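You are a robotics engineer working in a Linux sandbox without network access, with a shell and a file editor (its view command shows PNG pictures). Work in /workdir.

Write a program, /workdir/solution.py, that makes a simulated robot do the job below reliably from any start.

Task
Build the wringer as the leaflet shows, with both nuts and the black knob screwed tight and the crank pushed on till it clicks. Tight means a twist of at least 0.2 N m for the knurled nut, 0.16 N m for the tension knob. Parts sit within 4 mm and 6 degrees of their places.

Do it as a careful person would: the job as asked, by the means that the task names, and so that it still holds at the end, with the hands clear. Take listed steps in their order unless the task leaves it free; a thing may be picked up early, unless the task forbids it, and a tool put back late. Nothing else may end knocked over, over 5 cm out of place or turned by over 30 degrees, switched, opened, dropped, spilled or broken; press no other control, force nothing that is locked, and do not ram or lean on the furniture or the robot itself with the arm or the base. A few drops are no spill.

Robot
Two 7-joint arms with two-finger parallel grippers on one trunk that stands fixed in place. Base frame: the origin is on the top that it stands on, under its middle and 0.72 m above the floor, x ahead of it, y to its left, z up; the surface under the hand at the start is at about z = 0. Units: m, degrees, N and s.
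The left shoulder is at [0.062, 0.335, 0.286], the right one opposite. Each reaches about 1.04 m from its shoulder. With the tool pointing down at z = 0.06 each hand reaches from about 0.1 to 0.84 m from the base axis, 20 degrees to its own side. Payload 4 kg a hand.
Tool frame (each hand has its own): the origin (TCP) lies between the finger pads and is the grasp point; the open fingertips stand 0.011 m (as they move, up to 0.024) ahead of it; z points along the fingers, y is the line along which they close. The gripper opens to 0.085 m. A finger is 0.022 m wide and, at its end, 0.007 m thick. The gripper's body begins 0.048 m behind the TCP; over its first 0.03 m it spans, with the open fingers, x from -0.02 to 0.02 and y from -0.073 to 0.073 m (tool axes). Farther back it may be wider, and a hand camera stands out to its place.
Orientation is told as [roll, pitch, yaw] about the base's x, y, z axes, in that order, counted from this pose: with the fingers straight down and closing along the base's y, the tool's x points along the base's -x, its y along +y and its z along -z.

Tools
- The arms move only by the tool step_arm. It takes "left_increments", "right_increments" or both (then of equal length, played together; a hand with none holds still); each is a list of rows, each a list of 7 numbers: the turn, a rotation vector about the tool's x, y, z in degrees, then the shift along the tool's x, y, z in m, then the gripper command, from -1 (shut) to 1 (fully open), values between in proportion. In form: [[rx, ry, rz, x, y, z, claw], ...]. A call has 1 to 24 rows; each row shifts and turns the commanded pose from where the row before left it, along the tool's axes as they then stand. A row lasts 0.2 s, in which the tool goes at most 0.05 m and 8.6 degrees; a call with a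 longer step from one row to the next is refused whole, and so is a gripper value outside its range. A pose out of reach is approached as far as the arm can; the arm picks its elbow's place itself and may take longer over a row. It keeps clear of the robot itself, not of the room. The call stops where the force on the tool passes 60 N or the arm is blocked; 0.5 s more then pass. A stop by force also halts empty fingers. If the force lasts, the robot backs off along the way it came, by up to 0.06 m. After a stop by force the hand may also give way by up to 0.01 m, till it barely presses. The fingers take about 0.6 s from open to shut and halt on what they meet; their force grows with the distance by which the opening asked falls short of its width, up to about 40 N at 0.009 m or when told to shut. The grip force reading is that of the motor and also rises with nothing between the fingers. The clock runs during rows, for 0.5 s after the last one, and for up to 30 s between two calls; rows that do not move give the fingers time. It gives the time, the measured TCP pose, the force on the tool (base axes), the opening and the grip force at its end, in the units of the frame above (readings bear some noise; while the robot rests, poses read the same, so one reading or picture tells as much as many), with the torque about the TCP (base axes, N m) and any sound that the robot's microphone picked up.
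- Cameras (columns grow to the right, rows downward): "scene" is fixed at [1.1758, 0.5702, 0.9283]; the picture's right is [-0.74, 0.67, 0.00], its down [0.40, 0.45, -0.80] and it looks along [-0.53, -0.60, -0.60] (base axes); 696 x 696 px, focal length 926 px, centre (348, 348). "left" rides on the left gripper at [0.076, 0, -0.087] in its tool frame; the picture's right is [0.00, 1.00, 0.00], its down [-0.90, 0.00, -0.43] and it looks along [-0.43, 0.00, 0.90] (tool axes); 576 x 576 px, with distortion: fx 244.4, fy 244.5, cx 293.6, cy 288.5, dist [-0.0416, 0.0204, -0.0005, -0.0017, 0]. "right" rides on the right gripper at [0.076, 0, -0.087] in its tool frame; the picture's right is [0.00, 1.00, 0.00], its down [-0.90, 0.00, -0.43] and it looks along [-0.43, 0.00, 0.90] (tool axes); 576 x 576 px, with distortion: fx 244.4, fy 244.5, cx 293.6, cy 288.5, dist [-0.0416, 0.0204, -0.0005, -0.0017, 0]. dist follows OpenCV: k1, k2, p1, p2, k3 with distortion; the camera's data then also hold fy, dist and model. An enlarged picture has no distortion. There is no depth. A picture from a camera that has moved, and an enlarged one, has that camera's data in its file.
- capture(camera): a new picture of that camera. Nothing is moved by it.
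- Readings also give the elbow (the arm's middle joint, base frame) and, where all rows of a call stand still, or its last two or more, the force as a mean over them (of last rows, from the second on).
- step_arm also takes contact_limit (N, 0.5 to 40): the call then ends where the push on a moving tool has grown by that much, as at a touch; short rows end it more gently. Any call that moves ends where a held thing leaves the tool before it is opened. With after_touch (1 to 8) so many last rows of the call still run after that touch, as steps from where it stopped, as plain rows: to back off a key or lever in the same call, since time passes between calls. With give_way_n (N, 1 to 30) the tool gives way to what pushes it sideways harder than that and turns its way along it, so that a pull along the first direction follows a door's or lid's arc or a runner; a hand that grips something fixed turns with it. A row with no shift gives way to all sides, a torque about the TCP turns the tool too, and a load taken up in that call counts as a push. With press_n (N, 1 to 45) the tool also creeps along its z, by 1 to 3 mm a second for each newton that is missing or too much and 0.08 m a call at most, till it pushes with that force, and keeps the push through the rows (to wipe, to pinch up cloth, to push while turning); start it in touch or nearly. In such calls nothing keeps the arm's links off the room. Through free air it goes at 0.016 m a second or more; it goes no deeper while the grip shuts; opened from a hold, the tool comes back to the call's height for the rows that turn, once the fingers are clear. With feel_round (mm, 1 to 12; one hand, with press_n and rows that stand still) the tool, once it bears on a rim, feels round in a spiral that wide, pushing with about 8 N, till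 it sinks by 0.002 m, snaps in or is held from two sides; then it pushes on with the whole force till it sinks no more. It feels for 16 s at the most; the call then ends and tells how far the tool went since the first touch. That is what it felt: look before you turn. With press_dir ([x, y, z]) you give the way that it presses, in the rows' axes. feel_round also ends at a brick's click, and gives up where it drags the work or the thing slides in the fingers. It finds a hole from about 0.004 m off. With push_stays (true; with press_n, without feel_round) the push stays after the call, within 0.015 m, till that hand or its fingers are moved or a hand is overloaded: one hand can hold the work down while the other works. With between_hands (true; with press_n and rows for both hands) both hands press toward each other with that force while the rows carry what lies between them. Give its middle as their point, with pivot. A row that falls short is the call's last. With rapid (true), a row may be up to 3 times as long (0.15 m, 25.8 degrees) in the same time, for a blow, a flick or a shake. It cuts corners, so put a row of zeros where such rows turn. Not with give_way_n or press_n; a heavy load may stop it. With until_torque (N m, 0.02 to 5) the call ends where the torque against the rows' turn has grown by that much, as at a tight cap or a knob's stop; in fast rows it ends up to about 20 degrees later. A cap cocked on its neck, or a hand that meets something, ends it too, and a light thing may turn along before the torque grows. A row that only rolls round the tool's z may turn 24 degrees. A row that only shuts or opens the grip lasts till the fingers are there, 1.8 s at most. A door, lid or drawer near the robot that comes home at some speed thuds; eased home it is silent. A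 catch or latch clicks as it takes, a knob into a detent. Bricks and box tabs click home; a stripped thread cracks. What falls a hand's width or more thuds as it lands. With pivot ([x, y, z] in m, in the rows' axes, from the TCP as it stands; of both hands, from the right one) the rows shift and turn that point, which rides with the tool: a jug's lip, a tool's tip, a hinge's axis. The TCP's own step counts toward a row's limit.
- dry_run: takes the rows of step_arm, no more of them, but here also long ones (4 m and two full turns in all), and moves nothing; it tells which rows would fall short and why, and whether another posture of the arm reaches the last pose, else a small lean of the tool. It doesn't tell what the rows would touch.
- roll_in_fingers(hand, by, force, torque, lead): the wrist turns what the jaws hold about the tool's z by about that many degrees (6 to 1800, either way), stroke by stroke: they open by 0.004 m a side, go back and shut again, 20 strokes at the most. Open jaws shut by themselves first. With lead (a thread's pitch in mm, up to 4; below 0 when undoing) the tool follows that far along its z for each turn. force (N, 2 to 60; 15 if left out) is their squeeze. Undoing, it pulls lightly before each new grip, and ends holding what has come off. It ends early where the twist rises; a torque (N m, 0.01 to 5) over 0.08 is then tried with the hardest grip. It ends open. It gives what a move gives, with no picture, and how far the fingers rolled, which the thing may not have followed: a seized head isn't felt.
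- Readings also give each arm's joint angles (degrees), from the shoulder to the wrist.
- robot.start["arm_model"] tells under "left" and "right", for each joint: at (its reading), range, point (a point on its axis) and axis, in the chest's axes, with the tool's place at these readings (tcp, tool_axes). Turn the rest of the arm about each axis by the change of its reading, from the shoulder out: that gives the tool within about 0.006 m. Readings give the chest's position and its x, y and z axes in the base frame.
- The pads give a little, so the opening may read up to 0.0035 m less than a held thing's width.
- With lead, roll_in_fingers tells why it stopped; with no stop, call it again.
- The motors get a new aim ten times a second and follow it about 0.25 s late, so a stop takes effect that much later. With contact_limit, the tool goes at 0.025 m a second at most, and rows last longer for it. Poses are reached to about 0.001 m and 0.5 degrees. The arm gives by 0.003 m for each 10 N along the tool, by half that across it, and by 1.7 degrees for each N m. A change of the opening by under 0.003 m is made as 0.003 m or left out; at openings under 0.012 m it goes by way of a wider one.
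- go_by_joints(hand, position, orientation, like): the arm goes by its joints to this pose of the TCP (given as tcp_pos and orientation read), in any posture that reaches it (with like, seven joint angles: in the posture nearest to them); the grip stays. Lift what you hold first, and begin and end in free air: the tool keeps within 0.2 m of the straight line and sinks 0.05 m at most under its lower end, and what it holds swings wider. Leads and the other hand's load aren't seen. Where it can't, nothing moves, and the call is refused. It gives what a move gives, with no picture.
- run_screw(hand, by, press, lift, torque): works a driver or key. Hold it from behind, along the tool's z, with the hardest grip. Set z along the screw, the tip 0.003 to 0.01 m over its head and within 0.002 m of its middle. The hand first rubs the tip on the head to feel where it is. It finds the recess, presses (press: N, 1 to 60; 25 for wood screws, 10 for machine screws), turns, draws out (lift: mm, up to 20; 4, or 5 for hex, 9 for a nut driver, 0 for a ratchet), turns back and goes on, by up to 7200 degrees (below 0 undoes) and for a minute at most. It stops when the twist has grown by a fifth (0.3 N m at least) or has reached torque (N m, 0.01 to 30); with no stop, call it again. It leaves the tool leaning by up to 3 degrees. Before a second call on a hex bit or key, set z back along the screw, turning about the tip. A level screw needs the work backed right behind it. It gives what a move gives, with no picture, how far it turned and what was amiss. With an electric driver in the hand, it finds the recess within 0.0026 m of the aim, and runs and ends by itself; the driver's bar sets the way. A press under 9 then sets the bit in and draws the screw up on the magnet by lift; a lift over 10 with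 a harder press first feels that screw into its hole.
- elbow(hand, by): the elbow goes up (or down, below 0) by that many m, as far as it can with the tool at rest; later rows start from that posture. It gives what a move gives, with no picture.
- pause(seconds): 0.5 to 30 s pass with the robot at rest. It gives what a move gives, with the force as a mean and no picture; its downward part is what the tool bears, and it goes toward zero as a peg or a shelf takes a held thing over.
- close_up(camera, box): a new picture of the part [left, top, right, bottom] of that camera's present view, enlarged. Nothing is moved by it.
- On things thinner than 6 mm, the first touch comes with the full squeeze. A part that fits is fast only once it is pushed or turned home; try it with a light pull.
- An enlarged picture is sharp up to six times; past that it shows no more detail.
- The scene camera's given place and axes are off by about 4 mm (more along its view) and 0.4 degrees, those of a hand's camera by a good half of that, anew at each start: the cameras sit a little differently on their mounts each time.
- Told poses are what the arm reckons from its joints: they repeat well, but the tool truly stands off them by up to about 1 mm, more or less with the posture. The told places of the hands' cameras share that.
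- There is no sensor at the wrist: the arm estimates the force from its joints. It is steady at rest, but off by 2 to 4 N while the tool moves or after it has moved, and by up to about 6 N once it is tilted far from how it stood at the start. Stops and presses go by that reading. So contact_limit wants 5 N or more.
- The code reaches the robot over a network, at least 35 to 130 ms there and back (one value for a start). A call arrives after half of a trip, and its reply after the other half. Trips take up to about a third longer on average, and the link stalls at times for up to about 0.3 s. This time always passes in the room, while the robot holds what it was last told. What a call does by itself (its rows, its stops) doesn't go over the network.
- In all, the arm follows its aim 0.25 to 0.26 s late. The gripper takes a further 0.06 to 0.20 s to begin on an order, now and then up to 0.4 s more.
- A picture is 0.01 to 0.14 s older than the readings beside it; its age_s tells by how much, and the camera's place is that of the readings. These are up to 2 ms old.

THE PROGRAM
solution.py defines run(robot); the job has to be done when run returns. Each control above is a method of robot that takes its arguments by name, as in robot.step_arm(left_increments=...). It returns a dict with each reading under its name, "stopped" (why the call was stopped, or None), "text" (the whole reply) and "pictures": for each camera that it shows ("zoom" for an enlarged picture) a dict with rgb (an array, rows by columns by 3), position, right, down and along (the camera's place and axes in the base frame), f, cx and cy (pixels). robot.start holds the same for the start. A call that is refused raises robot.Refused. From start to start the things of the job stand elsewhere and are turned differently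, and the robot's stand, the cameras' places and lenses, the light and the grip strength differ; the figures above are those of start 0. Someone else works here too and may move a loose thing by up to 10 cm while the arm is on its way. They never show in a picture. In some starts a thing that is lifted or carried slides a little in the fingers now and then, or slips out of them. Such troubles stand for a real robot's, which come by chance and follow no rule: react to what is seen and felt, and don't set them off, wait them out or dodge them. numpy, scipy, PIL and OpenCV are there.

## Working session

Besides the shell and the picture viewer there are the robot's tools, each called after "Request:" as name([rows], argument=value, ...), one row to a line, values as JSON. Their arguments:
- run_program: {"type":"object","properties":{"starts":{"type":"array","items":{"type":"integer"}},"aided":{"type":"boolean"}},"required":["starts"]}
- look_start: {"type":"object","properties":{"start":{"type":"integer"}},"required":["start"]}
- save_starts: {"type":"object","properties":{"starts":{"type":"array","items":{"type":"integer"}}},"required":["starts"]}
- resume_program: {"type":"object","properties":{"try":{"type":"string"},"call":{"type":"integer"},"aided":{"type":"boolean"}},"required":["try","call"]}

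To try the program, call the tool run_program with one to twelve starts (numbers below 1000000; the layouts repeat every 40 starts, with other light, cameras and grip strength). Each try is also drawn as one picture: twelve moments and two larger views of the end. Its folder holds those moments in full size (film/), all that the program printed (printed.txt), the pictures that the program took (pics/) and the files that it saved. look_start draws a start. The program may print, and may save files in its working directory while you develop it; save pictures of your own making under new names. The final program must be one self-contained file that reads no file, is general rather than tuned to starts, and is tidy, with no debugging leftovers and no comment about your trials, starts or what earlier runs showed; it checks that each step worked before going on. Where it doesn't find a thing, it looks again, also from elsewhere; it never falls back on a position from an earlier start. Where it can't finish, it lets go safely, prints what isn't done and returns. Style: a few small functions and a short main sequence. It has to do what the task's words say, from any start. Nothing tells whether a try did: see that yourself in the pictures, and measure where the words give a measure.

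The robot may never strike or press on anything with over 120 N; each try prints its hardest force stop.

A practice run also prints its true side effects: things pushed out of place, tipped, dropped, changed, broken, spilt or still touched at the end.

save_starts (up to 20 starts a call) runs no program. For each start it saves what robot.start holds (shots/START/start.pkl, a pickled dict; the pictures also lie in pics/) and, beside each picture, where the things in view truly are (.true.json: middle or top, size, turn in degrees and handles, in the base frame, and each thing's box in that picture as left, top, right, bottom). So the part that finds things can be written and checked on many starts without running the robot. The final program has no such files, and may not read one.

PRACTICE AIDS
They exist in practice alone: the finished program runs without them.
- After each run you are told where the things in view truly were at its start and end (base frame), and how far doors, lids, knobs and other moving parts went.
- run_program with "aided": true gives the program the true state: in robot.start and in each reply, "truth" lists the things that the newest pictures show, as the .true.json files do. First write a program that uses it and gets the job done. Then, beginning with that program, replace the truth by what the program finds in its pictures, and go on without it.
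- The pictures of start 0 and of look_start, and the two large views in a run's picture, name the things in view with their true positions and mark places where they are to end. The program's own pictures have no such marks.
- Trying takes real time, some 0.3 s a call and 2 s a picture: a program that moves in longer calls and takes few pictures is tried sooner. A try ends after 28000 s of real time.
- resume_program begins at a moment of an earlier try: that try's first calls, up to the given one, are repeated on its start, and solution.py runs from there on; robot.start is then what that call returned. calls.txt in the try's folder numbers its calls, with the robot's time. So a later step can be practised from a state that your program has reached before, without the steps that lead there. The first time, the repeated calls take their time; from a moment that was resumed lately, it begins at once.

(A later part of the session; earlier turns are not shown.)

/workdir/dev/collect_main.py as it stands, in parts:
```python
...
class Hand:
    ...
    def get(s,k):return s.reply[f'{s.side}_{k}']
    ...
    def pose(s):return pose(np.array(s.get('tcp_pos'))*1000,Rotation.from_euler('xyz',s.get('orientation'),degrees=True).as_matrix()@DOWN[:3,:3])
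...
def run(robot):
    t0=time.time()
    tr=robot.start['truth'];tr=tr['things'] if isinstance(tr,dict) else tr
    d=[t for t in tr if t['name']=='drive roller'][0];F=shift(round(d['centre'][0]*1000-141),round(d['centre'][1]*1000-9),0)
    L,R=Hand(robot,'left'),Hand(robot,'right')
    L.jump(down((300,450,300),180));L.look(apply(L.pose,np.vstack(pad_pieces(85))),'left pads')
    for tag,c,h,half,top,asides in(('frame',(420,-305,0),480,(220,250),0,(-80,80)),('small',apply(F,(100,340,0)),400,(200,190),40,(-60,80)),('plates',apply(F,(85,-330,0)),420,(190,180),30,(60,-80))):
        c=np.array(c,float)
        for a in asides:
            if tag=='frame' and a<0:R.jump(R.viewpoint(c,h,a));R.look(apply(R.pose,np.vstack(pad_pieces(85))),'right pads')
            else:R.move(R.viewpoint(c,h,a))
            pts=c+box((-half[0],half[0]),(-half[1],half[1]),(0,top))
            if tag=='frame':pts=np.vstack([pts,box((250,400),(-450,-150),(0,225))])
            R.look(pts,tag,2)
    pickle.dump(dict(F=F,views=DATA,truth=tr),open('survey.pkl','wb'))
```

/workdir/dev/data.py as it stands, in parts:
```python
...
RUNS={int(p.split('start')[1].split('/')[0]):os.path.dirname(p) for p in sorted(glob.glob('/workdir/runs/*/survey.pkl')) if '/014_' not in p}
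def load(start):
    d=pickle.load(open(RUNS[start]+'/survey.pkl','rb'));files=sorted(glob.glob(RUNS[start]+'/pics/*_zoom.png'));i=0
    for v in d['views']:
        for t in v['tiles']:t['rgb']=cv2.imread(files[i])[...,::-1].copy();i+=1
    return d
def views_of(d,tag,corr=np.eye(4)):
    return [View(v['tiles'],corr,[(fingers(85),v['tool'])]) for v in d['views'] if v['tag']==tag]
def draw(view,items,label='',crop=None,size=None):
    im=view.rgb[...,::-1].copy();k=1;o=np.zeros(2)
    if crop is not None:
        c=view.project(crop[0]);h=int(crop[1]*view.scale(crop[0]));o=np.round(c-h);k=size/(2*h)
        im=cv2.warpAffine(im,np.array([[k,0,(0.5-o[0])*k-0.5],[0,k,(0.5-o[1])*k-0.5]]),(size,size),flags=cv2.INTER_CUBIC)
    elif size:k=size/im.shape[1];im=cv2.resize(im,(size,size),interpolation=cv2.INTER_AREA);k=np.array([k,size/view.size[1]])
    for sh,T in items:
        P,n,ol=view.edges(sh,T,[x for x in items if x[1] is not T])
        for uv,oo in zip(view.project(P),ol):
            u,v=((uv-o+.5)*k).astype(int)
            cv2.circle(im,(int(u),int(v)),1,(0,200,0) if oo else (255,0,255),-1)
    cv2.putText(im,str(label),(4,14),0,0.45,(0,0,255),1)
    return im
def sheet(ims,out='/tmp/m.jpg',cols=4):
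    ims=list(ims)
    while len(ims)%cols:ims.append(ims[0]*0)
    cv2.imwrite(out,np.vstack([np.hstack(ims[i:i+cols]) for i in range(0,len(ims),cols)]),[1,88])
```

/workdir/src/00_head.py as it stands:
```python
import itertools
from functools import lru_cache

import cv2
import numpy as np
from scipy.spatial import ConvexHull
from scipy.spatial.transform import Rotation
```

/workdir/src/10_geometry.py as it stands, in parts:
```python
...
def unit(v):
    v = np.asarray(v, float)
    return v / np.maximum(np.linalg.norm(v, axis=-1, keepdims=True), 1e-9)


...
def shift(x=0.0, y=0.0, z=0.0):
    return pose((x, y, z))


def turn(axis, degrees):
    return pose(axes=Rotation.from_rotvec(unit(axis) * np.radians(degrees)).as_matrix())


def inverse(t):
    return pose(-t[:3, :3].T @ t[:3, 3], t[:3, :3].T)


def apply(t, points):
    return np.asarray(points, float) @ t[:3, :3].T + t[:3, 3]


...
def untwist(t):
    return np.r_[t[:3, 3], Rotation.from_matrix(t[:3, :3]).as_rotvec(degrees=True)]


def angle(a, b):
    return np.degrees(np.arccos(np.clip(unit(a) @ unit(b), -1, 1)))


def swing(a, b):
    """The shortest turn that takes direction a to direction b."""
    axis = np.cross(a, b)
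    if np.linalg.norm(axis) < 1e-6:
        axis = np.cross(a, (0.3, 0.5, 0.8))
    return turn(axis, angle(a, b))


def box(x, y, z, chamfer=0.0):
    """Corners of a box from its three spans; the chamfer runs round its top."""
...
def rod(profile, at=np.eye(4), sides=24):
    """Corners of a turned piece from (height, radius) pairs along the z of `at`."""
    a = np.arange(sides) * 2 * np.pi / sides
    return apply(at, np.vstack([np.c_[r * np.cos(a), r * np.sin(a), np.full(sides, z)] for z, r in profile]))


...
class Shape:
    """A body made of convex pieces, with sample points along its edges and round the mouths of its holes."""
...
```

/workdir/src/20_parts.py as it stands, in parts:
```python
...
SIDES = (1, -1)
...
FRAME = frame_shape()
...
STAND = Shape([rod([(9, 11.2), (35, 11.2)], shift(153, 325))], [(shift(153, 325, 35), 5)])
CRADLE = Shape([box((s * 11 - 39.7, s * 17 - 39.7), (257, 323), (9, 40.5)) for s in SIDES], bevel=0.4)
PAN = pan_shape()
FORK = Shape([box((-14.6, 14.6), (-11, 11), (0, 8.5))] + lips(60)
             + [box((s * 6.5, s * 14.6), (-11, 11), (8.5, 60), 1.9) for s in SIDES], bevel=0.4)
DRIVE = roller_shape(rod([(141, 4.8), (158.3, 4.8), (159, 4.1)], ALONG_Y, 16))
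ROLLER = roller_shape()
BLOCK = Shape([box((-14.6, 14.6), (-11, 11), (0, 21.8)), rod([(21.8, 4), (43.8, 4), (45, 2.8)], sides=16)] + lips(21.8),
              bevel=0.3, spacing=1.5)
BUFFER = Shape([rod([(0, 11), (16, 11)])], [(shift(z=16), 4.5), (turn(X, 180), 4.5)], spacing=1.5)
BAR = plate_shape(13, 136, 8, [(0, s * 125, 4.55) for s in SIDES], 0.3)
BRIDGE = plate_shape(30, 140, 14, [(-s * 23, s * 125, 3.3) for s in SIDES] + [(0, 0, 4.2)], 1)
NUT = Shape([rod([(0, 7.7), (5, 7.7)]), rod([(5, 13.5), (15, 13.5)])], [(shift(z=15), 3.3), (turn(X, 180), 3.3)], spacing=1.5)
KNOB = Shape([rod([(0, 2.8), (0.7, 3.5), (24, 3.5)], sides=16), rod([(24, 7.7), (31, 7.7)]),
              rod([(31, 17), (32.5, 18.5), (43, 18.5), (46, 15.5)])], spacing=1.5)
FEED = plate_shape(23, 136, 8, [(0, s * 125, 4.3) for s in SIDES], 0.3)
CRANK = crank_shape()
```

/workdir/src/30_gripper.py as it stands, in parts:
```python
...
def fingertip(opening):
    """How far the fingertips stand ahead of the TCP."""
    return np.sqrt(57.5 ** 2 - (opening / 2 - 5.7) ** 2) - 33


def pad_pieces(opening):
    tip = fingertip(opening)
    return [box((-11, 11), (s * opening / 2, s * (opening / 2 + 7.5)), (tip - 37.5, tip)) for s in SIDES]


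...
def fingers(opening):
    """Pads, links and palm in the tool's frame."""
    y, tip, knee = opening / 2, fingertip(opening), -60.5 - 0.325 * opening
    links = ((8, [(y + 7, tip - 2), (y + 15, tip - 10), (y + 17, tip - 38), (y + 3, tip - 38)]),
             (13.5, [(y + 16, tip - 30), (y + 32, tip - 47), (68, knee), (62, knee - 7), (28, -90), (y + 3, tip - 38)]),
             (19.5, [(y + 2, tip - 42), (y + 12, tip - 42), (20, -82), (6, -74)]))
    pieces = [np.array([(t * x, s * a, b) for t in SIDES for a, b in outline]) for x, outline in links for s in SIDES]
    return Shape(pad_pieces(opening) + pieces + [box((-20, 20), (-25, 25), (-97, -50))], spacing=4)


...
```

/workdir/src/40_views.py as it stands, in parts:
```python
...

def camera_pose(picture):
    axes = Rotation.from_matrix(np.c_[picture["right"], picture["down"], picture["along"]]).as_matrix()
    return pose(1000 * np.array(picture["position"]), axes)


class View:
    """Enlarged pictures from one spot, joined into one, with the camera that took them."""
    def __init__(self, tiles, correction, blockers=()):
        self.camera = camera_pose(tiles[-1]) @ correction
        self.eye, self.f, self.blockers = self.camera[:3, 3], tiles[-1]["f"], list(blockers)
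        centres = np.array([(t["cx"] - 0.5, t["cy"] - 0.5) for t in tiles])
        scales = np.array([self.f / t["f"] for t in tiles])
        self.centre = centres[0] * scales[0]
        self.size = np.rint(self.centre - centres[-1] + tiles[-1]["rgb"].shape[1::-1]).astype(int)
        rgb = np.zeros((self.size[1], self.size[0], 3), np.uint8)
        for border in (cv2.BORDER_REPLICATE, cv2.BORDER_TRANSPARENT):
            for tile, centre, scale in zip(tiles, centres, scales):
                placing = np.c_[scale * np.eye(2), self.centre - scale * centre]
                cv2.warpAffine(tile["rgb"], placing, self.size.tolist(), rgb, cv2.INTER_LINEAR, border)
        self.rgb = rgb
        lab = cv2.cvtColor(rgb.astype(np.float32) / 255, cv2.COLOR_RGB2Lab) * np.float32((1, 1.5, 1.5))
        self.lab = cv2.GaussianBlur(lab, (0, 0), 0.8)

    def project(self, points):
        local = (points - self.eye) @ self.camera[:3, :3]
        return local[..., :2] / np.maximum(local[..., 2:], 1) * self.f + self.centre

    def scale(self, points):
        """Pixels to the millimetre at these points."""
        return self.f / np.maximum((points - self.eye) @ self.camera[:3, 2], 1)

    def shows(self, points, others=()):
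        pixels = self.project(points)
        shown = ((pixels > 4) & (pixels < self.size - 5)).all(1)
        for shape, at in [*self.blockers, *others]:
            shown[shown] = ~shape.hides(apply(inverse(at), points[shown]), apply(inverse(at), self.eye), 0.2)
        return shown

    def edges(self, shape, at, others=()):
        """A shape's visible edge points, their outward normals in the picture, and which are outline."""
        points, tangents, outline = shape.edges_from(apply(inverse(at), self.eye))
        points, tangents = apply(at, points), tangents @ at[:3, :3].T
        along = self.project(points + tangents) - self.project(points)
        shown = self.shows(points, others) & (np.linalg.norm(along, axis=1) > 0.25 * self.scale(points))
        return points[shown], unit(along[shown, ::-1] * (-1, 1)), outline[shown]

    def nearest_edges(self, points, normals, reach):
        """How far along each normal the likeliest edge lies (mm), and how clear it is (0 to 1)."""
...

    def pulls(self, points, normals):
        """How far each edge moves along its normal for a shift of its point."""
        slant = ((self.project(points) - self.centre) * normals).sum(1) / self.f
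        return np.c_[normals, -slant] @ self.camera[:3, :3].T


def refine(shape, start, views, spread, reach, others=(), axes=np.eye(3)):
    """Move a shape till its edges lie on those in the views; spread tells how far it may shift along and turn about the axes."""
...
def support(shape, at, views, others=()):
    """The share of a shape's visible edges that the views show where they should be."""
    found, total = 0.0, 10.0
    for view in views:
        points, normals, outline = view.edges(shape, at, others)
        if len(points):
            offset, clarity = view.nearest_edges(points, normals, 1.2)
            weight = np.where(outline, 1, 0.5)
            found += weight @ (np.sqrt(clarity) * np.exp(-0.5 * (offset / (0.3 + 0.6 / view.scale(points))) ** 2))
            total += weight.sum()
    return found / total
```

View /tmp/m.jpg

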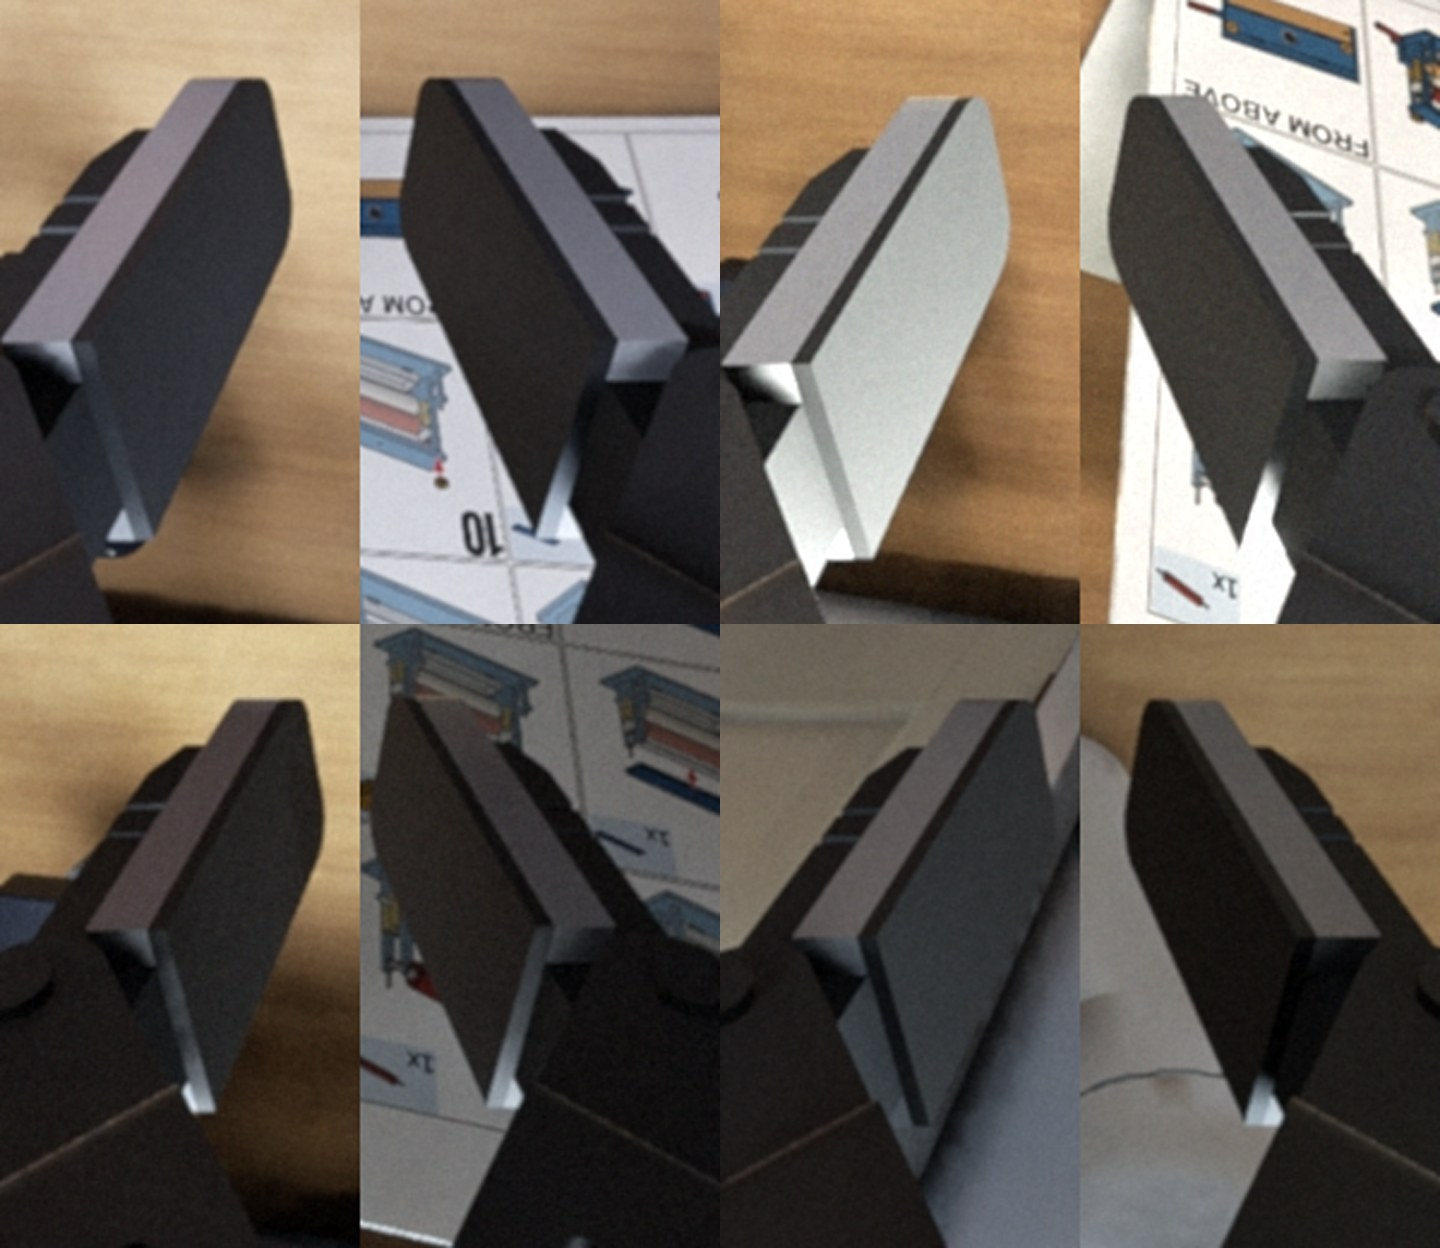

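```bash
cd /workdir; cat > dev/t_cal.py <<'EOF'
exec(open('/workdir/dev/data.py').read())
class Wires:
    middle=np.zeros(3)
    def __init__(s,segs):
        pts=[];s.id=[]
        for i,(a,b) in enumerate(segs):
            a,b=np.array(a,float),np.array(b,float);n=max(8,int(np.linalg.norm(b-a)/1.5))
            pts+=[(a+(b-a)*t,unit(b-a)) for t in np.linspace(0,1,n)];s.id+=[i%(len(segs)//2)]*n
        s.p,s.t=np.array(pts).transpose(1,0,2);s.id=np.array(s.id)
    def edges_from(s,eye):return s.p,s.t,np.ones(len(s.p),bool)
def wires(w,q):
    a,b,rear,nose,far,front=q;y=w/2;z=fingertip(w)
    L=[((11,y+a,z-36),(11,y+a,z-6)),((11,y+b,z-36),(11,y+b,z-6)),((11,y+2.3,z-rear),(11,y+6,z-rear)),((10.3,y+1,z-nose),(10.3,y+6,z-nose)),((-far,y,z-34),(-far,y,z-7)),((-5,y,z-front),(5,y,z-front))]
    return Wires([np.array(l)*(1,s,1) for s in SIDES for l in L])
D={s:load(s) for s in RUNS};items=[]
for s,d in D.items():
    for tag in('right pads','left pads'):
        v=[v for v in d['views'] if v['tag']==tag][0];view=View(v['tiles'],np.eye(4));items.append([s,tag,view,view.camera@inverse(v['mount']),v['width'],None])
q=np.array([1.4,7.0,37.5,2.2,11,0])
for it in range(6):
    res=[[] for _ in range(6)];sh=[]
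    for I in items:
        s,tag,view,tool,w,at=I;W=wires(w,q)
        starts=[tool@shift(*o) for o in itertools.product((-3.5,0,3.5),repeat=3)] if it in(0,5) else [at]
        c=[refine(W,t,[view],(5,5,5,.25,.25,.25),2.5,axes=tool[:3,:3]) for t in starts];sc=[support(W,t,[view]) for t in c];I[5]=at=c[np.argmax(sc)]
        sh.append(untwist(inverse(tool)@at));I[6:]=[max(sc)]
        P=apply(at,W.p);al=view.project(P+W.t@at[:3,:3].T)-view.project(P);n=unit(al[:,::-1]*(-1,1));off,cl=view.nearest_edges(P,n,1.0)
        for k in range(6):
            dP=apply(at,wires(w,q+np.eye(6)[k]*0.1).p)-P;g=(view.pulls(P,n)*dP).sum(1)/0.1;m=(W.id==k)&(cl>0.3)&(np.abs(g)>0.05)
            res[k]+=list(off[m]/g[m])
    d=np.array([np.median(r) for r in res]);print(q,d,np.mean(sh,0));q[:4]+=d[:4];q[4:]+=d[4:]*0
Fs=[];ims=[]
for s,tag,view,tool,w,at,sc in items:
    out=f"{s} {tag[0]} {untwist(inverse(tool)@at)} {sc:.2f}"
    if tag[0]=='r':
        corr=inverse(view.camera)@tool@inverse(at)@view.camera;vs=views_of(D[s],'frame',corr);F=refine(FRAME,D[s]['F'],vs,(5,5,5,2,2,2),5);Fs.append(untwist(inverse(D[s]['F'])@F));out+=f" F {Fs[-1]}"
    print(out);ims.append(draw(view,[(wires(w,q),at)],s,size=576)[150:450])
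print(np.mean(Fs,0),np.std(Fs,0));sheet(ims[:9],cols=3)
EOF
python3 dev/t_cal.py
```

```text
[ 1.4  7.  37.5  2.2 11.   0. ] [ 0.11 -0.37 -0.07  0.15 -0.09  0.01] [-0.61  0.47 -0.43  0.03 -0.13 -0.02]Traceback (most recent call last):
  File "/workdir/dev/t_cal.py", line 23, in <module>
    s,tag,view,tool,w,at=I;W=wires(w,q)
    ^^^^^^^^^^^^^^^^^^^^
ValueError: too many values to unpack (expected 6)
```

```bash
cd /workdir; sed -i 's/s,tag,view,tool,w,at=I;/s,tag,view,tool,w,at=I[:6];/' dev/t_cal.py; python3 dev/t_cal.py
```

```text
[ 1.4  7.  37.5  2.2 11.   0. ] [ 0.11 -0.37 -0.07  0.15 -0.09  0.01] [-0.61  0.47 -0.43  0.03 -0.13 -0.02]
[ 1.51  6.63 37.43  2.35 11.    0.  ] [-0.   -0.01 -0.02  0.04 -0.09 -0.02] [-0.59  0.46 -0.46  0.03 -0.15 -0.01]
[ 1.5   6.62 37.42  2.39 11.    0.  ] [-0.01 -0.01 -0.    0.02 -0.07 -0.02] [-0.58  0.46 -0.47  0.04 -0.15 -0.  ]
[ 1.5   6.61 37.41  2.41 11.    0.  ] [-0.01 -0.01  0.    0.01 -0.07 -0.02] [-0.57  0.46 -0.48  0.04 -0.14 -0.  ]
[ 1.49  6.6  37.41  2.42 11.    0.  ] [-0.01 -0.01  0.    0.01 -0.06 -0.03] [-0.56  0.46 -0.48  0.04 -0.14  0.  ]
[ 1.48  6.59 37.41  2.43 11.    0.  ] [-0.   -0.   -0.02  0.04 -0.06 -0.02] [-0.54  0.46 -0.47  0.03 -0.05 -0.01]
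0 r [ 2.36 -1.07 -2.71  0.01 -0.02 -0.02] 0.91 F [ 0.19  1.21 -0.4   0.11  0.05  0.11]
0 l [-2.34  1.22 -0.94 -0.02 -0.06  0.09] 0.93
12 r [-0.04 -1.86 -2.25  0.14 -0.07 -0.09] 0.93 F [-1.26 -0.23 -0.29  0.01  0.26 -0.22]
12 l [-0.99  0.31 -0.16 -0.05 -0.04  0.09] 0.93
13 r [-0.12  0.01 -1.22  0.13  0.03 -0.2 ] 0.92 F [ 1.95  2.87  0.31  0.15 -0.14 -0.04]
13 l [-0.59  0.73  3.16  0.02 -0.11  0.03] 0.84
19 r [-0.3   0.63  0.15  0.16  0.08 -0.12] 0.92 F [-0.38 -0.37 -0.08 -0.1  -0.03  0.04]
19 l [-0.44  1.27 -2.24 -0.14 -0.07  0.18] 0.92
25 r [ 0.69 -1.21 -2.34  0.16 -0.06 -0.07] 0.91 F [-0.51  1.51  1.01  0.36 -0.02 -0.19]
25 l [-0.7   4.45 -4.07  0.01  0.03  0.01] 0.92
26 r [ 2.39 -1.07 -3.17  0.1   0.   -0.2 ] 0.93 F [ 0.07  0.97 -0.01  0.05  0.05  0.03]
26 l [ 0.07  0.58 -1.47 -0.04 -0.13  0.01] 0.93
29 r [ 2.91 -0.05 -7.56  0.01 -0.09  0.06] 0.92 F [-2.15 -0.31  0.1  -0.05  0.36  0.01]
29 l [ 0.69  3.87 -4.57  0.21 -0.03 -0.12] 0.91
3 r [ 0.1  -0.73 -0.19 -0.02 -0.08  0.02] 0.91 F [ 0.41  0.97  0.07  0.17  0.03 -0.11]
3 l [-2.29  0.39  0.98 -0.04  0.01  0.05] 0.93
30 r [-2.13  0.84  1.87 -0.01 -0.12  0.03] 0.91 F [ 2.83  0.27 -0.33  0.13 -0.23  0.03]
30 l [-4.36  1.02  0.72 -0.1  -0.21 -0.01] 0.90
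34 r [-1.35 -3.55  0.67  0.02 -0.04 -0.1 ] 0.92 F [-0.41  0.37 -0.05  0.04  0.2  -0.  ]
34 l [ 0.82  1.17  2.44 -0.17 -0.07  0.21] 0.94
35 r [-2.84 -0.38  6.11  0.12 -0.08 -0.03] 0.89 F [ 1.44  0.26 -0.04  0.06 -0.12  0.02]
35 l [-3.41  1.7   0.42 -0.04 -0.11  0.01] 0.93
4 r [ 0.85 -0.11  3.97  0.02 -0.04 -0.05] 0.91 F [-0.97 -1.27  0.06 -0.2   0.12 -0.1 ]
4 l [-1.84  2.81  1.19  0.16  0.06 -0.05] 0.93
[ 0.1   0.52  0.03  0.06  0.04 -0.03] [1.34 1.03 0.35 0.14 0.17 0.1 ]
```

```bash
cd /workdir; python3 - <<'EOF'
s=open('src/30_gripper.py').read()
s=s.replace('''def pad_pieces(opening):
    tip = fingertip(opening)
    return [box((-11, 11), (s * opening / 2, s * (opening / 2 + 7.5)), (tip - 37.5, tip)) for s in SIDES]
''','''class PadEdges:
    """The edges of the finger pads that the hand's own camera always sees."""

    middle = np.zeros(3)

    def __init__(self, opening):
        lines = np.array([((11, 1.5, -36), (11, 1.5, -6)), ((11, 6.6, -36), (11, 6.6, -6)), ((11, 2.3, -37.4), (11, 6, -37.4)),
                          ((10.3, 1, -2.4), (10.3, 6, -2.4)), ((-11, 0, -34), (-11, 0, -7)), ((-5, 0, 0), (5, 0, 0))])
        lines = np.vstack([(lines + (0, opening / 2, fingertip(opening))) * (1, s, 1) for s in SIDES])
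        self.points = np.vstack([np.linspace(a, b, 12) for a, b in lines])
        self.tangents = np.repeat(unit(lines[:, 1] - lines[:, 0]), 12, axis=0)

    def edges_from(self, _):
        return self.points, self.tangents, np.ones(len(self.points), bool)
''').replace('''    pieces = [np.array([(t * x, s * a, b) for t in SIDES for a, b in outline]) for x, outline in links for s in SIDES]
    return Shape(pad_pieces(opening) + pieces + [box''','''    pads = [box((-11, 11), (s * y, s * (y + 7)), (tip - 37.5, tip), 2.5) for s in SIDES]
    pieces = [np.array([(t * x, s * a, b) for t in SIDES for a, b in outline]) for x, outline in links for s in SIDES]
    return Shape(pads + pieces + [box''')
s=s.replace("pads = [box((-11, 11), (s * y, s * (y + 7)), (tip - 37.5, tip), 2.5) for s in SIDES]\n","pad = ((11, tip - 37.5), (11, tip - 3), (8, tip))\n    pads = [np.array([(t * x, s * a, z) for t in SIDES for x, z in pad for a in (y, y + 7)]) for s in SIDES]\n")
open('src/30_gripper.py','w').write(s)
s=open('src/40_views.py').read()
a=s.index("        rgb = np.zeros((self.size[1]");b=s.index("    def project")
s=s[:a]+'''        ramp = np.minimum(np.arange(1, TILE + 1), np.arange(TILE, 0, -1)).astype(np.float32)
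        fade, total = np.outer(ramp, ramp)[..., None], 1e-3
        for tile, centre, scale in zip(tiles, centres, scales):
            placing = np.c_[scale * np.eye(2), self.centre - scale * centre]
            total = total + cv2.warpAffine(np.dstack([tile["rgb"] * fade / 255, fade]), placing, self.size.tolist())
        self.rgb = total[..., :3] / total[..., 3:]
        self.lab = cv2.GaussianBlur(cv2.cvtColor(self.rgb, cv2.COLOR_RGB2Lab) * np.float32((1, 1.5, 1.5)), (0, 0), 0.8)

'''+s[b:]
s=s.replace('''self.size = np.rint(self.centre - centres[-1] + tiles[-1]["rgb"].shape[1::-1]).astype(int)''','''self.size = np.rint(self.centre - centres[-1] + TILE).astype(int)''').replace("\n\ndef camera_pose","\nTILE = 576\n\n\ndef camera_pose")
s+='''

def camera_correction(picture, tool, opening):
    """How a hand's camera truly sits, told by where it sees the pads; None if it doesn't see them well."""
    view, pads = View([picture], np.eye(4)), PadEdges(opening)
    for offset in sorted(itertools.product((-3.5, 0, 3.5), (-3.5, 0, 3.5), (-7, -3.5, 0, 3.5, 7)), key=np.linalg.norm):
        seen = refine(pads, tool @ shift(*offset), [view], (9, 9, 9, 0.1, 0.1, 0.1), 2.5, axes=tool[:3, :3])
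        if support(pads, seen, [view]) > 0.75:
            return inverse(view.camera) @ tool @ inverse(seen) @ view.camera
    return None
'''
open('src/40_views.py','w').write(s)
s=open('dev/data.py').read()
s=s.replace("im=view.rgb[...,::-1].copy()","im=(view.rgb[...,::-1]*255).clip(0,255).astype(np.uint8).copy()")
s=s.replace("    return d\n","    v=[v for v in d['views'] if v['tag']=='right pads'][0];d['corr']=camera_correction(v['tiles'][0],camera_pose(v['tiles'][0])@inverse(v['mount']),v['width'])\n    return d\n")
s=s.replace("def views_of(d,tag,corr=np.eye(4)):\n    return [View(v['tiles'],corr,","def views_of(d,tag):\n    return [View(v['tiles'],d['corr'],")
open('dev/data.py','w').write(s)
EOF
cat > dev/t_col.py <<'EOF'
exec(open('/workdir/dev/data.py').read())
K={'drip pan':(PAN,'small',90),'drive roller':(DRIVE,'frame',0),'pressure roller':(ROLLER,'frame',0),'bearing fork':(FORK,'small',90),'pressure block':(BLOCK,'small',90),'rubber buffer':(BUFFER,'small',0),'pressure bar':(BAR,'plates',90),'bridge plate':(BRIDGE,'plates',90),'feed board':(FEED,'plates',90),'knurled nut':(NUT,'small',0),'tension knob':(KNOB,'small',0)}
import collections
S=collections.defaultdict(list);ims=[]
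def pix(v,P):
    uv=v.project(P[v.shows(P)]).astype(int);return cv2.GaussianBlur(v.rgb,(0,0),1)[uv[:,1],uv[:,0]]
rng=np.random.default_rng(0)
for s in RUNS:
    d=load(s);F=d['F'];V={t:views_of(d,t) for t in('frame','small','plates')};W={}
    for t,vs in V.items():
        for v in vs:
            c=pix(v,apply(F,rng.uniform((-74,-429,9),(245,431,9),(1500,3))));W[id(v)]=w=np.median(np.log(c+0.02),0)
            S['table'].append(np.log(pix(v,apply(F,np.vstack([rng.uniform((250,-500,0),(272,500,0),(150,3)),rng.uniform((60,440,0),(272,520,0),(100,3)),rng.uniform((0,-560,0),(272,-480,0),(100,3))])))+0.02)-w)
            S['board'].append(np.log(pix(v,apply(F,np.vstack([rng.uniform((-70,-195,9),(240,-165,9),(100,3)),rng.uniform((-70,160,9),(240,380,9),(200,3))])))+0.02)-w)
    print(s,[np.exp(W[id(v)]) for v in V['small']+V['plates'][:1]])
    for t in d['truth']:
        if t['name'] not in K or (t['tilt']>5 and 'roller' not in t['name']):continue
        sh,tag,dy=K[t['name']];at=shift(*np.array(t['centre'])*1000)@turn(Z,(t['yaw']-dy) if 'roller' not in t['name'] else 0)@shift(*-sh.middle)
        at=refine(sh,at,V[tag],(4,4,2,2,2,3),3)
        for v in V[tag]:
            m=np.zeros(v.rgb.shape[:2],np.uint8)
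            for p in sh.pieces[:1] if 'roller' in t['name'] else sh.pieces:cv2.fillConvexPoly(m,cv2.convexHull(v.project(apply(at,p)).astype(np.int32)),1)
            c=cv2.GaussianBlur(v.rgb,(0,0),1)[cv2.erode(m,np.ones((5,5),np.uint8))>0]
            if len(c):S[t['name']].append(np.log(c[rng.integers(len(c),size=200)]+0.02)-W[id(v)])
pickle.dump(dict(S),open('/tmp/col.pkl','wb'))
ims=[]
for n,l in S.items():
    c=np.vstack(l);a,b,L=c[:,0]-c[:,1],c[:,2]-c[:,1],c.mean(1)
    print(f'{n:16s} R-G',np.percentile(a,[3,20,50,80,97]),'B-G',np.percentile(b,[3,20,50,80,97]),'L',np.percentile(L,[3,20,50,80,97]))
EOF
python3 dev/t_col.py
```

```text
0 [array([0.79, 0.78, 0.74], dtype=float32), array([0.81, 0.79, 0.76], dtype=float32), array([0.58, 0.53, 0.47], dtype=float32)]
12 [array([1.01, 0.98, 0.83], dtype=float32), array([1.01, 0.96, 0.81], dtype=float32), array([0.73, 0.63, 0.5 ], dtype=float32)]
13 [array([0.74, 0.68, 0.58], dtype=float32), array([0.77, 0.7 , 0.61], dtype=float32), array([0.56, 0.48, 0.38], dtype=float32)]
19 [array([0.8 , 0.75, 0.65], dtype=float32), array([0.79, 0.74, 0.64], dtype=float32), array([0.58, 0.51, 0.42], dtype=float32)]
25 [array([0.84, 0.75, 0.62], dtype=float32), array([0.82, 0.75, 0.62], dtype=float32), array([0.53, 0.44, 0.35], dtype=float32)]
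26 [array([0.94, 0.87, 0.76], dtype=float32), array([0.9 , 0.84, 0.72], dtype=float32), array([0.56, 0.5 , 0.43], dtype=float32)]
29 [array([0.73, 0.69, 0.63], dtype=float32), array([0.77, 0.72, 0.64], dtype=float32), array([0.57, 0.53, 0.45], dtype=float32)]
3 [array([0.86, 0.83, 0.79], dtype=float32), array([0.85, 0.8 , 0.74], dtype=float32), array([0.8 , 0.74, 0.63], dtype=float32)]
30 [array([0.84, 0.84, 0.79], dtype=float32), array([0.82, 0.82, 0.76], dtype=float32), array([0.57, 0.54, 0.45], dtype=float32)]
34 [array([0.88, 0.87, 0.82], dtype=float32), array([0.83, 0.82, 0.77], dtype=float32), array([0.64, 0.6 , 0.53], dtype=float32)]
35 [array([0.84, 0.85, 0.81], dtype=float32), array([0.88, 0.88, 0.82], dtype=float32), array([0.51, 0.49, 0.45], dtype=float32)]
4 [array([0.8 , 0.75, 0.68], dtype=float32), array([0.75, 0.7 , 0.63], dtype=float32), array([0.68, 0.61, 0.53], dtype=float32)]
table            R-G [-0.05  0.1   0.16  0.21  0.29] B-G [-0.4  -0.31 -0.22 -0.17  0.05] L [-1.11 -0.78 -0.48 -0.13  0.02]
board            R-G [-0.5  -0.04 -0.    0.04  0.17] B-G [-0.63 -0.15 -0.05  0.01  0.3 ] L [-0.9  -0.09  0.09  0.23  0.39]
drive roller     R-G [-0.12 -0.09 -0.04  0.02  0.13] B-G [-0.08 -0.04 -0.    0.04  0.11] L [-0.17  0.18  0.31  0.42  0.55]
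pressure roller  R-G [0.3  0.48 0.64 0.8  0.93] B-G [-0.32 -0.26 -0.21 -0.16 -0.1 ] L [-1.16 -0.65 -0.31 -0.12  0.02]
bearing fork     R-G [-0.04  0.03  0.15  0.23  0.31] B-G [-1.37 -0.95 -0.72 -0.5  -0.26] L [-1.56 -0.99 -0.55 -0.14  0.06]
pressure block   R-G [-0.07 -0.06 -0.04 -0.02  0.05] B-G [-0.07  0.05  0.09  0.12  0.16] L [-0.68 -0.19  0.09  0.18  0.27]
rubber buffer    R-G [-0.13 -0.1  -0.06 -0.01  0.11] B-G [-0.15  0.05  0.13  0.16  0.19] L [-3.13 -1.81 -1.28 -1.15 -0.86]
pressure bar     R-G [-0.15 -0.12 -0.1  -0.06  0.01] B-G [-0.03  0.13  0.17  0.22  0.27] L [-0.36 -0.05  0.19  0.41  0.56]
feed board       R-G [0.05 0.06 0.08 0.11 0.15] B-G [-0.29 -0.22 -0.16 -0.12 -0.09] L [-0.22 -0.05  0.03  0.1   0.16]
drip pan         R-G [-0.1  -0.07 -0.06 -0.05  0.  ] B-G [-0.02  0.1   0.12  0.14  0.17] L [-0.68 -0.17  0.03  0.1   0.2 ]
bridge plate     R-G [-0.67 -0.62 -0.56 -0.47 -0.28] B-G [0.26 0.4  0.45 0.52 0.55] L [-0.82 -0.64 -0.52 -0.41 -0.26]
tension knob     R-G [-0.07 -0.06 -0.04 -0.01  0.06] B-G [-0.07  0.1   0.15  0.18  0.2 ] L [-1.57 -1.16 -0.89 -0.68 -0.  ]
knurled nut      R-G [0.01 0.08 0.15 0.22 0.33] B-G [-1.11 -0.96 -0.85 -0.7  -0.38] L [-1.97 -0.75 -0.5  -0.21  0.05]
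```

```bash
cd /workdir; cat > src/25_kinds.py <<'EOF'

# Colours are spans of log(red / green), log(blue / green) and log brightness, all against the kit board's.
BLUE = ((-1.5, -0.2), (0.18, 1.2), (-1.6, 1))
RED = ((0.33, 2), (-0.6, 0.05), (-1.3, 0.6))
YELLOW = ((-0.12, 0.45), (-2.5, -0.42), (-2.2, 0.5))
WOOD = ((0.02, 0.2), (-0.33, -0.08), (-0.5, 0.4))
WHITE = ((-0.25, 0.06), (-0.07, 0.3), (0.08, 1))
GREY = ((-0.22, 0.03), (0.045, 0.4), (-0.8, 1))
BLACK = ((-0.25, 0.12), (-0.08, 0.4), (-5, -0.6))


def resting(up, step, period=360):
    """The ways to lie with one direction of a part upward."""
    return [turn(Z, yaw) @ swing(up, Z) for yaw in np.arange(0, period, step)]


def tumbled(most):
    """The ways for a round part to lie with its axis up to so far from upright."""
    return [turn(Z, yaw) @ turn(Y, tilt) for tilt in np.arange(0, most + 1, 22.5)
            for yaw in np.linspace(0, 360, max(1, round(16 * np.sin(np.radians(tilt)))), endpoint=False)]


@dataclass(eq=False)
class Kind:
    name: str
    shape: Shape
    colour: tuple
    girth: float
    rests: list
    count: int = 1
    axis: tuple = None


KINDS = {kind.name: kind for kind in (
    Kind("frame", FRAME, BLUE, 120, resting(Z, 3)),
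    Kind("drip pan", PAN, GREY, 58, resting(Z, 4, 180) + resting(-Z, 4, 180)),
    Kind("fork", FORK, YELLOW, 30, resting(Z, 12, 180) + resting(Y, 12) + resting(X, 12) + resting(-Z, 12, 180), 2),
    Kind("drive roller", DRIVE, WHITE, 42, resting(Z, 3), axis=Y),
    Kind("pressure roller", ROLLER, RED, 42, resting(Z, 3, 180), axis=Y),
    Kind("block", BLOCK, GREY, 26, resting(Z, 12, 180) + resting(Y, 12) + resting(X, 12) + resting((0, 0.75, -0.66), 12), 2),
    Kind("buffer", BUFFER, BLACK, 20, tumbled(90), 2, Z),
    Kind("bar", BAR, GREY, 26, resting(Z, 2.5, 180)),
    Kind("bridge", BRIDGE, BLUE, 60, resting(Z, 3, 180) + resting(-Z, 3, 180)),
    Kind("nut", NUT, YELLOW, 24, tumbled(180), 2, Z),
    Kind("knob", KNOB, BLACK, 30, tumbled(180), axis=Z),
    Kind("feed board", FEED, WOOD, 46, resting(Z, 2.5, 180)),
    Kind("crank", CRANK, BLUE, 20, resting(Z, 10) + resting(X, 10) + resting(-X, 10)),
)}
EOF
sed -i 's/^from functools/from dataclasses import dataclass\nfrom functools/' src/00_head.py
python3 - <<'EOF'
s=open('/workdir/src/20_parts.py').read()
s=s.replace('''KNOB = Shape([rod([(0, 2.8), (0.7, 3.5), (24, 3.5)], sides=16), rod([(24, 7.7), (31, 7.7)]),
              rod([(31, 17), (32.5, 18.5), (43, 18.5), (46, 15.5)])], spacing=1.5)''','''KNOB = Shape([rod([(31, 17), (32.5, 18.5), (43, 18.5), (46, 15.5)]), rod([(24, 7.7), (31, 7.7)]),
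              rod([(0, 2.8), (0.7, 3.5), (24, 3.5)], sides=16)], spacing=1.5)''')
s=s.replace('NUT = Shape([rod([(0, 7.7), (5, 7.7)]), rod([(5, 13.5), (15, 13.5)])]','NUT = Shape([rod([(5, 13.5), (15, 13.5)]), rod([(0, 7.7), (5, 7.7)])]')
open('/workdir/src/20_parts.py','w').write(s)
s=open('/workdir/src/40_views.py').read()
s=s.replace('''    """The share of a shape's visible edges that the views show where they should be."""''','''    """The share of a shape's visible edges that the views show where they should be, and their number."""''').replace("    return found / total\n","    return found / total, total\n").replace("support(pads, seen, [view]) > 0.75","support(pads, seen, [view])[0] > 0.75")
s=s.replace('''    def scale(self, points):''','''    def sample(self, image, points):
        return cv2.remap(image, np.float32(self.project(points)), None, cv2.INTER_LINEAR)

    def scale(self, points):''')
s=s.replace('''    def pulls(self''','''    def tint(self, colour, board, explained):
        """Where the picture has a colour, leaving out things that are known to have it."""
        logs = np.log(cv2.GaussianBlur(self.rgb, (0, 0), 1.2) + 0.02)
        white = np.log((0.8, 0.75, 0.67))
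        if board is not None:
            spots = apply(board, BOARD_SPOTS)
            spots = spots[self.shows(spots)]
            white = np.median(self.sample(logs, spots[None])[0], axis=0) if len(spots) > 30 else white
        tones = cv2.transform(logs - np.float32(white), np.array([(1, -1, 0), (0, -1, 1), (1 / 3, 1 / 3, 1 / 3)]))
        mask = cv2.inRange(tones, *np.transpose(colour))
        for shape, at in explained:
            for piece in shape.pieces:
                outline = cv2.convexHull(np.int32(np.clip(self.project(apply(at, piece)), -9999, 9999)))
                cv2.polylines(cv2.fillConvexPoly(mask, outline, 0), [outline], True, 0, 5)
        return np.float32(mask) / 255

    def pulls(self''')
s=s.replace("TILE = 576\n","TILE = 576\nBOARD_SPOTS = np.array([(x, y, 9) for x in range(-65, 240, 12) for y in range(-420, 425, 12) if abs(y) > 155], float)\n")
open('/workdir/src/40_views.py','w').write(s)
EOF
cat > src/45_search.py <<'EOF'

# ---------------------------------------------------------------- finding parts


def colour_patches(kind, views, tints, middle, reach):
    """Groups of spots on the bench, the clearest first, over which a part's colour stands out."""
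    step = np.clip(kind.girth / 10, 2.2, 6)
    line = np.arange(-reach, reach, step)
    height = 14 + min(kind.girth, 26) / 3
    grid = np.stack(np.meshgrid(middle[0] + line, middle[1] + line, [height]), -1)[:, :, 0]
    shares = [view.sample(tint, grid) for view, tint in zip(views, tints)]
    near, far = (np.mean([cv2.GaussianBlur(s, (0, 0), kind.girth / step * k) for s in shares], 0) for k in (0.2, 0.9))
    standing_out = near - far
    count, labels = cv2.connectedComponents(np.uint8(standing_out > 0.1))
    patches = [labels == i for i in range(1, count)]
    patches = [p for p in patches if p.sum() * step ** 2 > 0.012 * kind.girth * kind.shape.radius * 10]
    patches.sort(key=lambda p: -standing_out[p].max())
    return [grid[p][::1 + p.sum() // 1500] for p in patches[:6]]


def rough_poses(kind, views, tints, spots, floor):
    """The few poses over these spots at which the part's outline best parts its colour from the surroundings."""
    anchor, margin, ranked = kind.shape.pieces[0].mean(0), np.clip(kind.shape.radius / 35, 1.6, 4), []
    for rest in kind.rests:
        places = np.c_[spots[:, :2] - apply(rest, anchor)[:2], np.full(len(spots), floor - apply(rest, kind.shape.corners)[:, 2].min())]
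        score, at = 0, pose(places.mean(0)) @ rest
        for view, tint in zip(views, tints):
            points, normals, outline = view.edges(kind.shape, at)
            some = np.flatnonzero(outline)[::1 + outline.sum() // 50]
            if len(some):
                across = margin * np.c_[normals[some], np.zeros(len(some))] @ view.camera[:3, :3].T
                moved = points[some] + (places - at[:3, 3])[:, None]
                contrast = np.linalg.norm(view.sample(view.lab, moved - across) - view.sample(view.lab, moved + across), axis=2)
                colour = view.sample(tint, moved - across) - 0.5 * view.sample(tint, moved + across)
                score = score + (np.minimum(contrast / 14, 1) * (0.4 + colour) - 0.45).mean(1) * outline.sum()
        if np.ndim(score):
            ranked.append((score.max(), pose(places[score.argmax()]) @ rest))
    return [at for _, at in sorted(ranked, key=lambda r: -r[0])[:8]]


def best_fit(kind, starts, views, others):
    """The best of the fits from several rough poses, and the share of its edges that are seen."""
    reach = np.clip(kind.shape.radius / 18, 3, 7)
    fits = [refine(kind.shape, at, views, (6, 6, 8, 12, 12, 10), reach, others) for at in starts]
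    scores = [support(kind.shape, at, views, others) for at in fits]
    best = np.argmax([(share - 0.4) * np.sqrt(total) for share, total in scores])
    return fits[best], scores[best][0]
EOF
cat > dev/t_find.py <<'EOF'
exec(open('/workdir/dev/data.py').read())
N={'drip pan':'drip pan','fork':'bearing fork','block':'pressure block','buffer':'rubber buffer','bar':'pressure bar','bridge':'bridge plate','nut':'knurled nut','knob':'tension knob'}
ims=[];bad=[]
for s in [int(a) for a in sys.argv[1:]] or RUNS:
    d=load(s);F=d['F'];V={t:views_of(d,t) for t in('frame','small','plates')};known=[];out=f'{s}:';t0=time.time()
    for name,tag in(('frame','frame'),('pressure roller','frame'),('drive roller','frame'),('bridge','plates'),('bar','plates'),('feed board','plates'),('drip pan','small'),('crank','small'),('fork','small'),('knob','small'),('block','small'),('buffer','small'),('nut','small')):
        k=KINDS[name];vs=V[tag];mid={'frame':np.array((420,-305,0)),'small':apply(F,(100,340,0)),'plates':apply(F,(85,-330,0))}[tag]
        for i in range(k.count):
            t=time.time();others=[(q.shape,a) for q,a in known]+([(CRADLE,F),(STAND,F)] if known else [])
            tints=[v.tint(k.colour,F if known else None,[(q.shape,a) for q,a in known if q.colour==k.colour]) for v in vs];res=[]
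            for spots in colour_patches(k,vs,tints,mid,260):
                st=rough_poses(k,vs,tints,spots,0 if name=='frame' and 0 else 11 if k.shape.radius>120 else 7)
                if st:res.append(best_fit(k,st,vs,others))
                if res and res[-1][1]>0.6:break
            if not res:out+=f'\n   {name} NONE';continue
            at,sc=max(res,key=lambda r:r[1]);known.append((k,at));c=apply(at,k.shape.middle)
            tr=[x for x in d['truth'] if x['name']==N.get(name,name)]
            if tr:x=min(tr,key=lambda x:np.linalg.norm(np.array(x['centre'])*1000-c));e=np.linalg.norm(np.array(x['centre'])*1000-c);tt=x['tilt']
            else:e=np.linalg.norm(at[:3,3]-F[:3,3]);tt=0
            tilt=angle(at[:3,2],Z) if 'roller' not in name else angle(at[:3,1],Z)
            if name=='buffer':tilt=min(tilt,180-tilt)
            flag=e>4.5 or (abs(tilt-tt)>6 and name!='crank')
            out+=f" {'**' if flag else ''}{name[:6]} {sc:.2f}"+(f" e{e:.0f} t{tilt:.0f}/{tt}" if flag else '')+(f"#{len(res)}" if len(res)>1 else '')+(f"[{time.time()-t:.0f}s]" if time.time()-t>3 else '')
            if flag or sc<0.5:bad+=[draw(v,[(k.shape,at)],f'{s} {name} {sc:.2f}',(c,k.shape.radius*1.4+10),300) for v in vs]
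    print(out,f'({time.time()-t0:.0f}s)',flush=True)
if bad:sheet(bad[:30],cols=6)
EOF
OMP_NUM_THREADS=1 python3 dev/t_find.py 0 12 19
```

```text
0: frame 0.71[7s] pressu 0.77 drive  0.78[4s] bridge 0.85 bar 0.80#2 feed b 0.77 drip p 0.60#6 **crank 0.26 e23 t3/90 fork 0.85#3 fork 0.84#3 knob 0.60#6 block 0.76 block 0.78 buffer 0.88 buffer 0.88 nut 0.73 nut 0.79 (30s)
12: frame 0.74[6s] **pressu 0.46 e418 t89/90#3 drive  0.75 bridge 0.82 bar 0.78#2 feed b 0.81 **drip p 0.66 e7 t167/0#3 **crank 0.25 e33 t92/90 **fork 0.77 e2 t180/0#2 fork 0.70#2 **knob 0.41 e205 t139/0#6 block 0.75#3 block 0.66#4[3s] buffer 0.65 buffer 0.89 **nut 0.57 e8 t49/48#5 **nut 0.46 e184 t114/14#5 (35s)
19: frame 0.74[7s] pressu 0.82 drive  0.78 bridge 0.81 bar 0.86#3[4s] feed b 0.82 drip p 0.62#2 **crank 0.67 e5 t6/90 fork 0.86#2 fork 0.86#2 knob 0.64#3 block 0.83 block 0.81 buffer 0.89 buffer 0.89 **nut 0.54 e1 t140/0#4 **nut 0.53 e1 t138/0#3 (29s)
```

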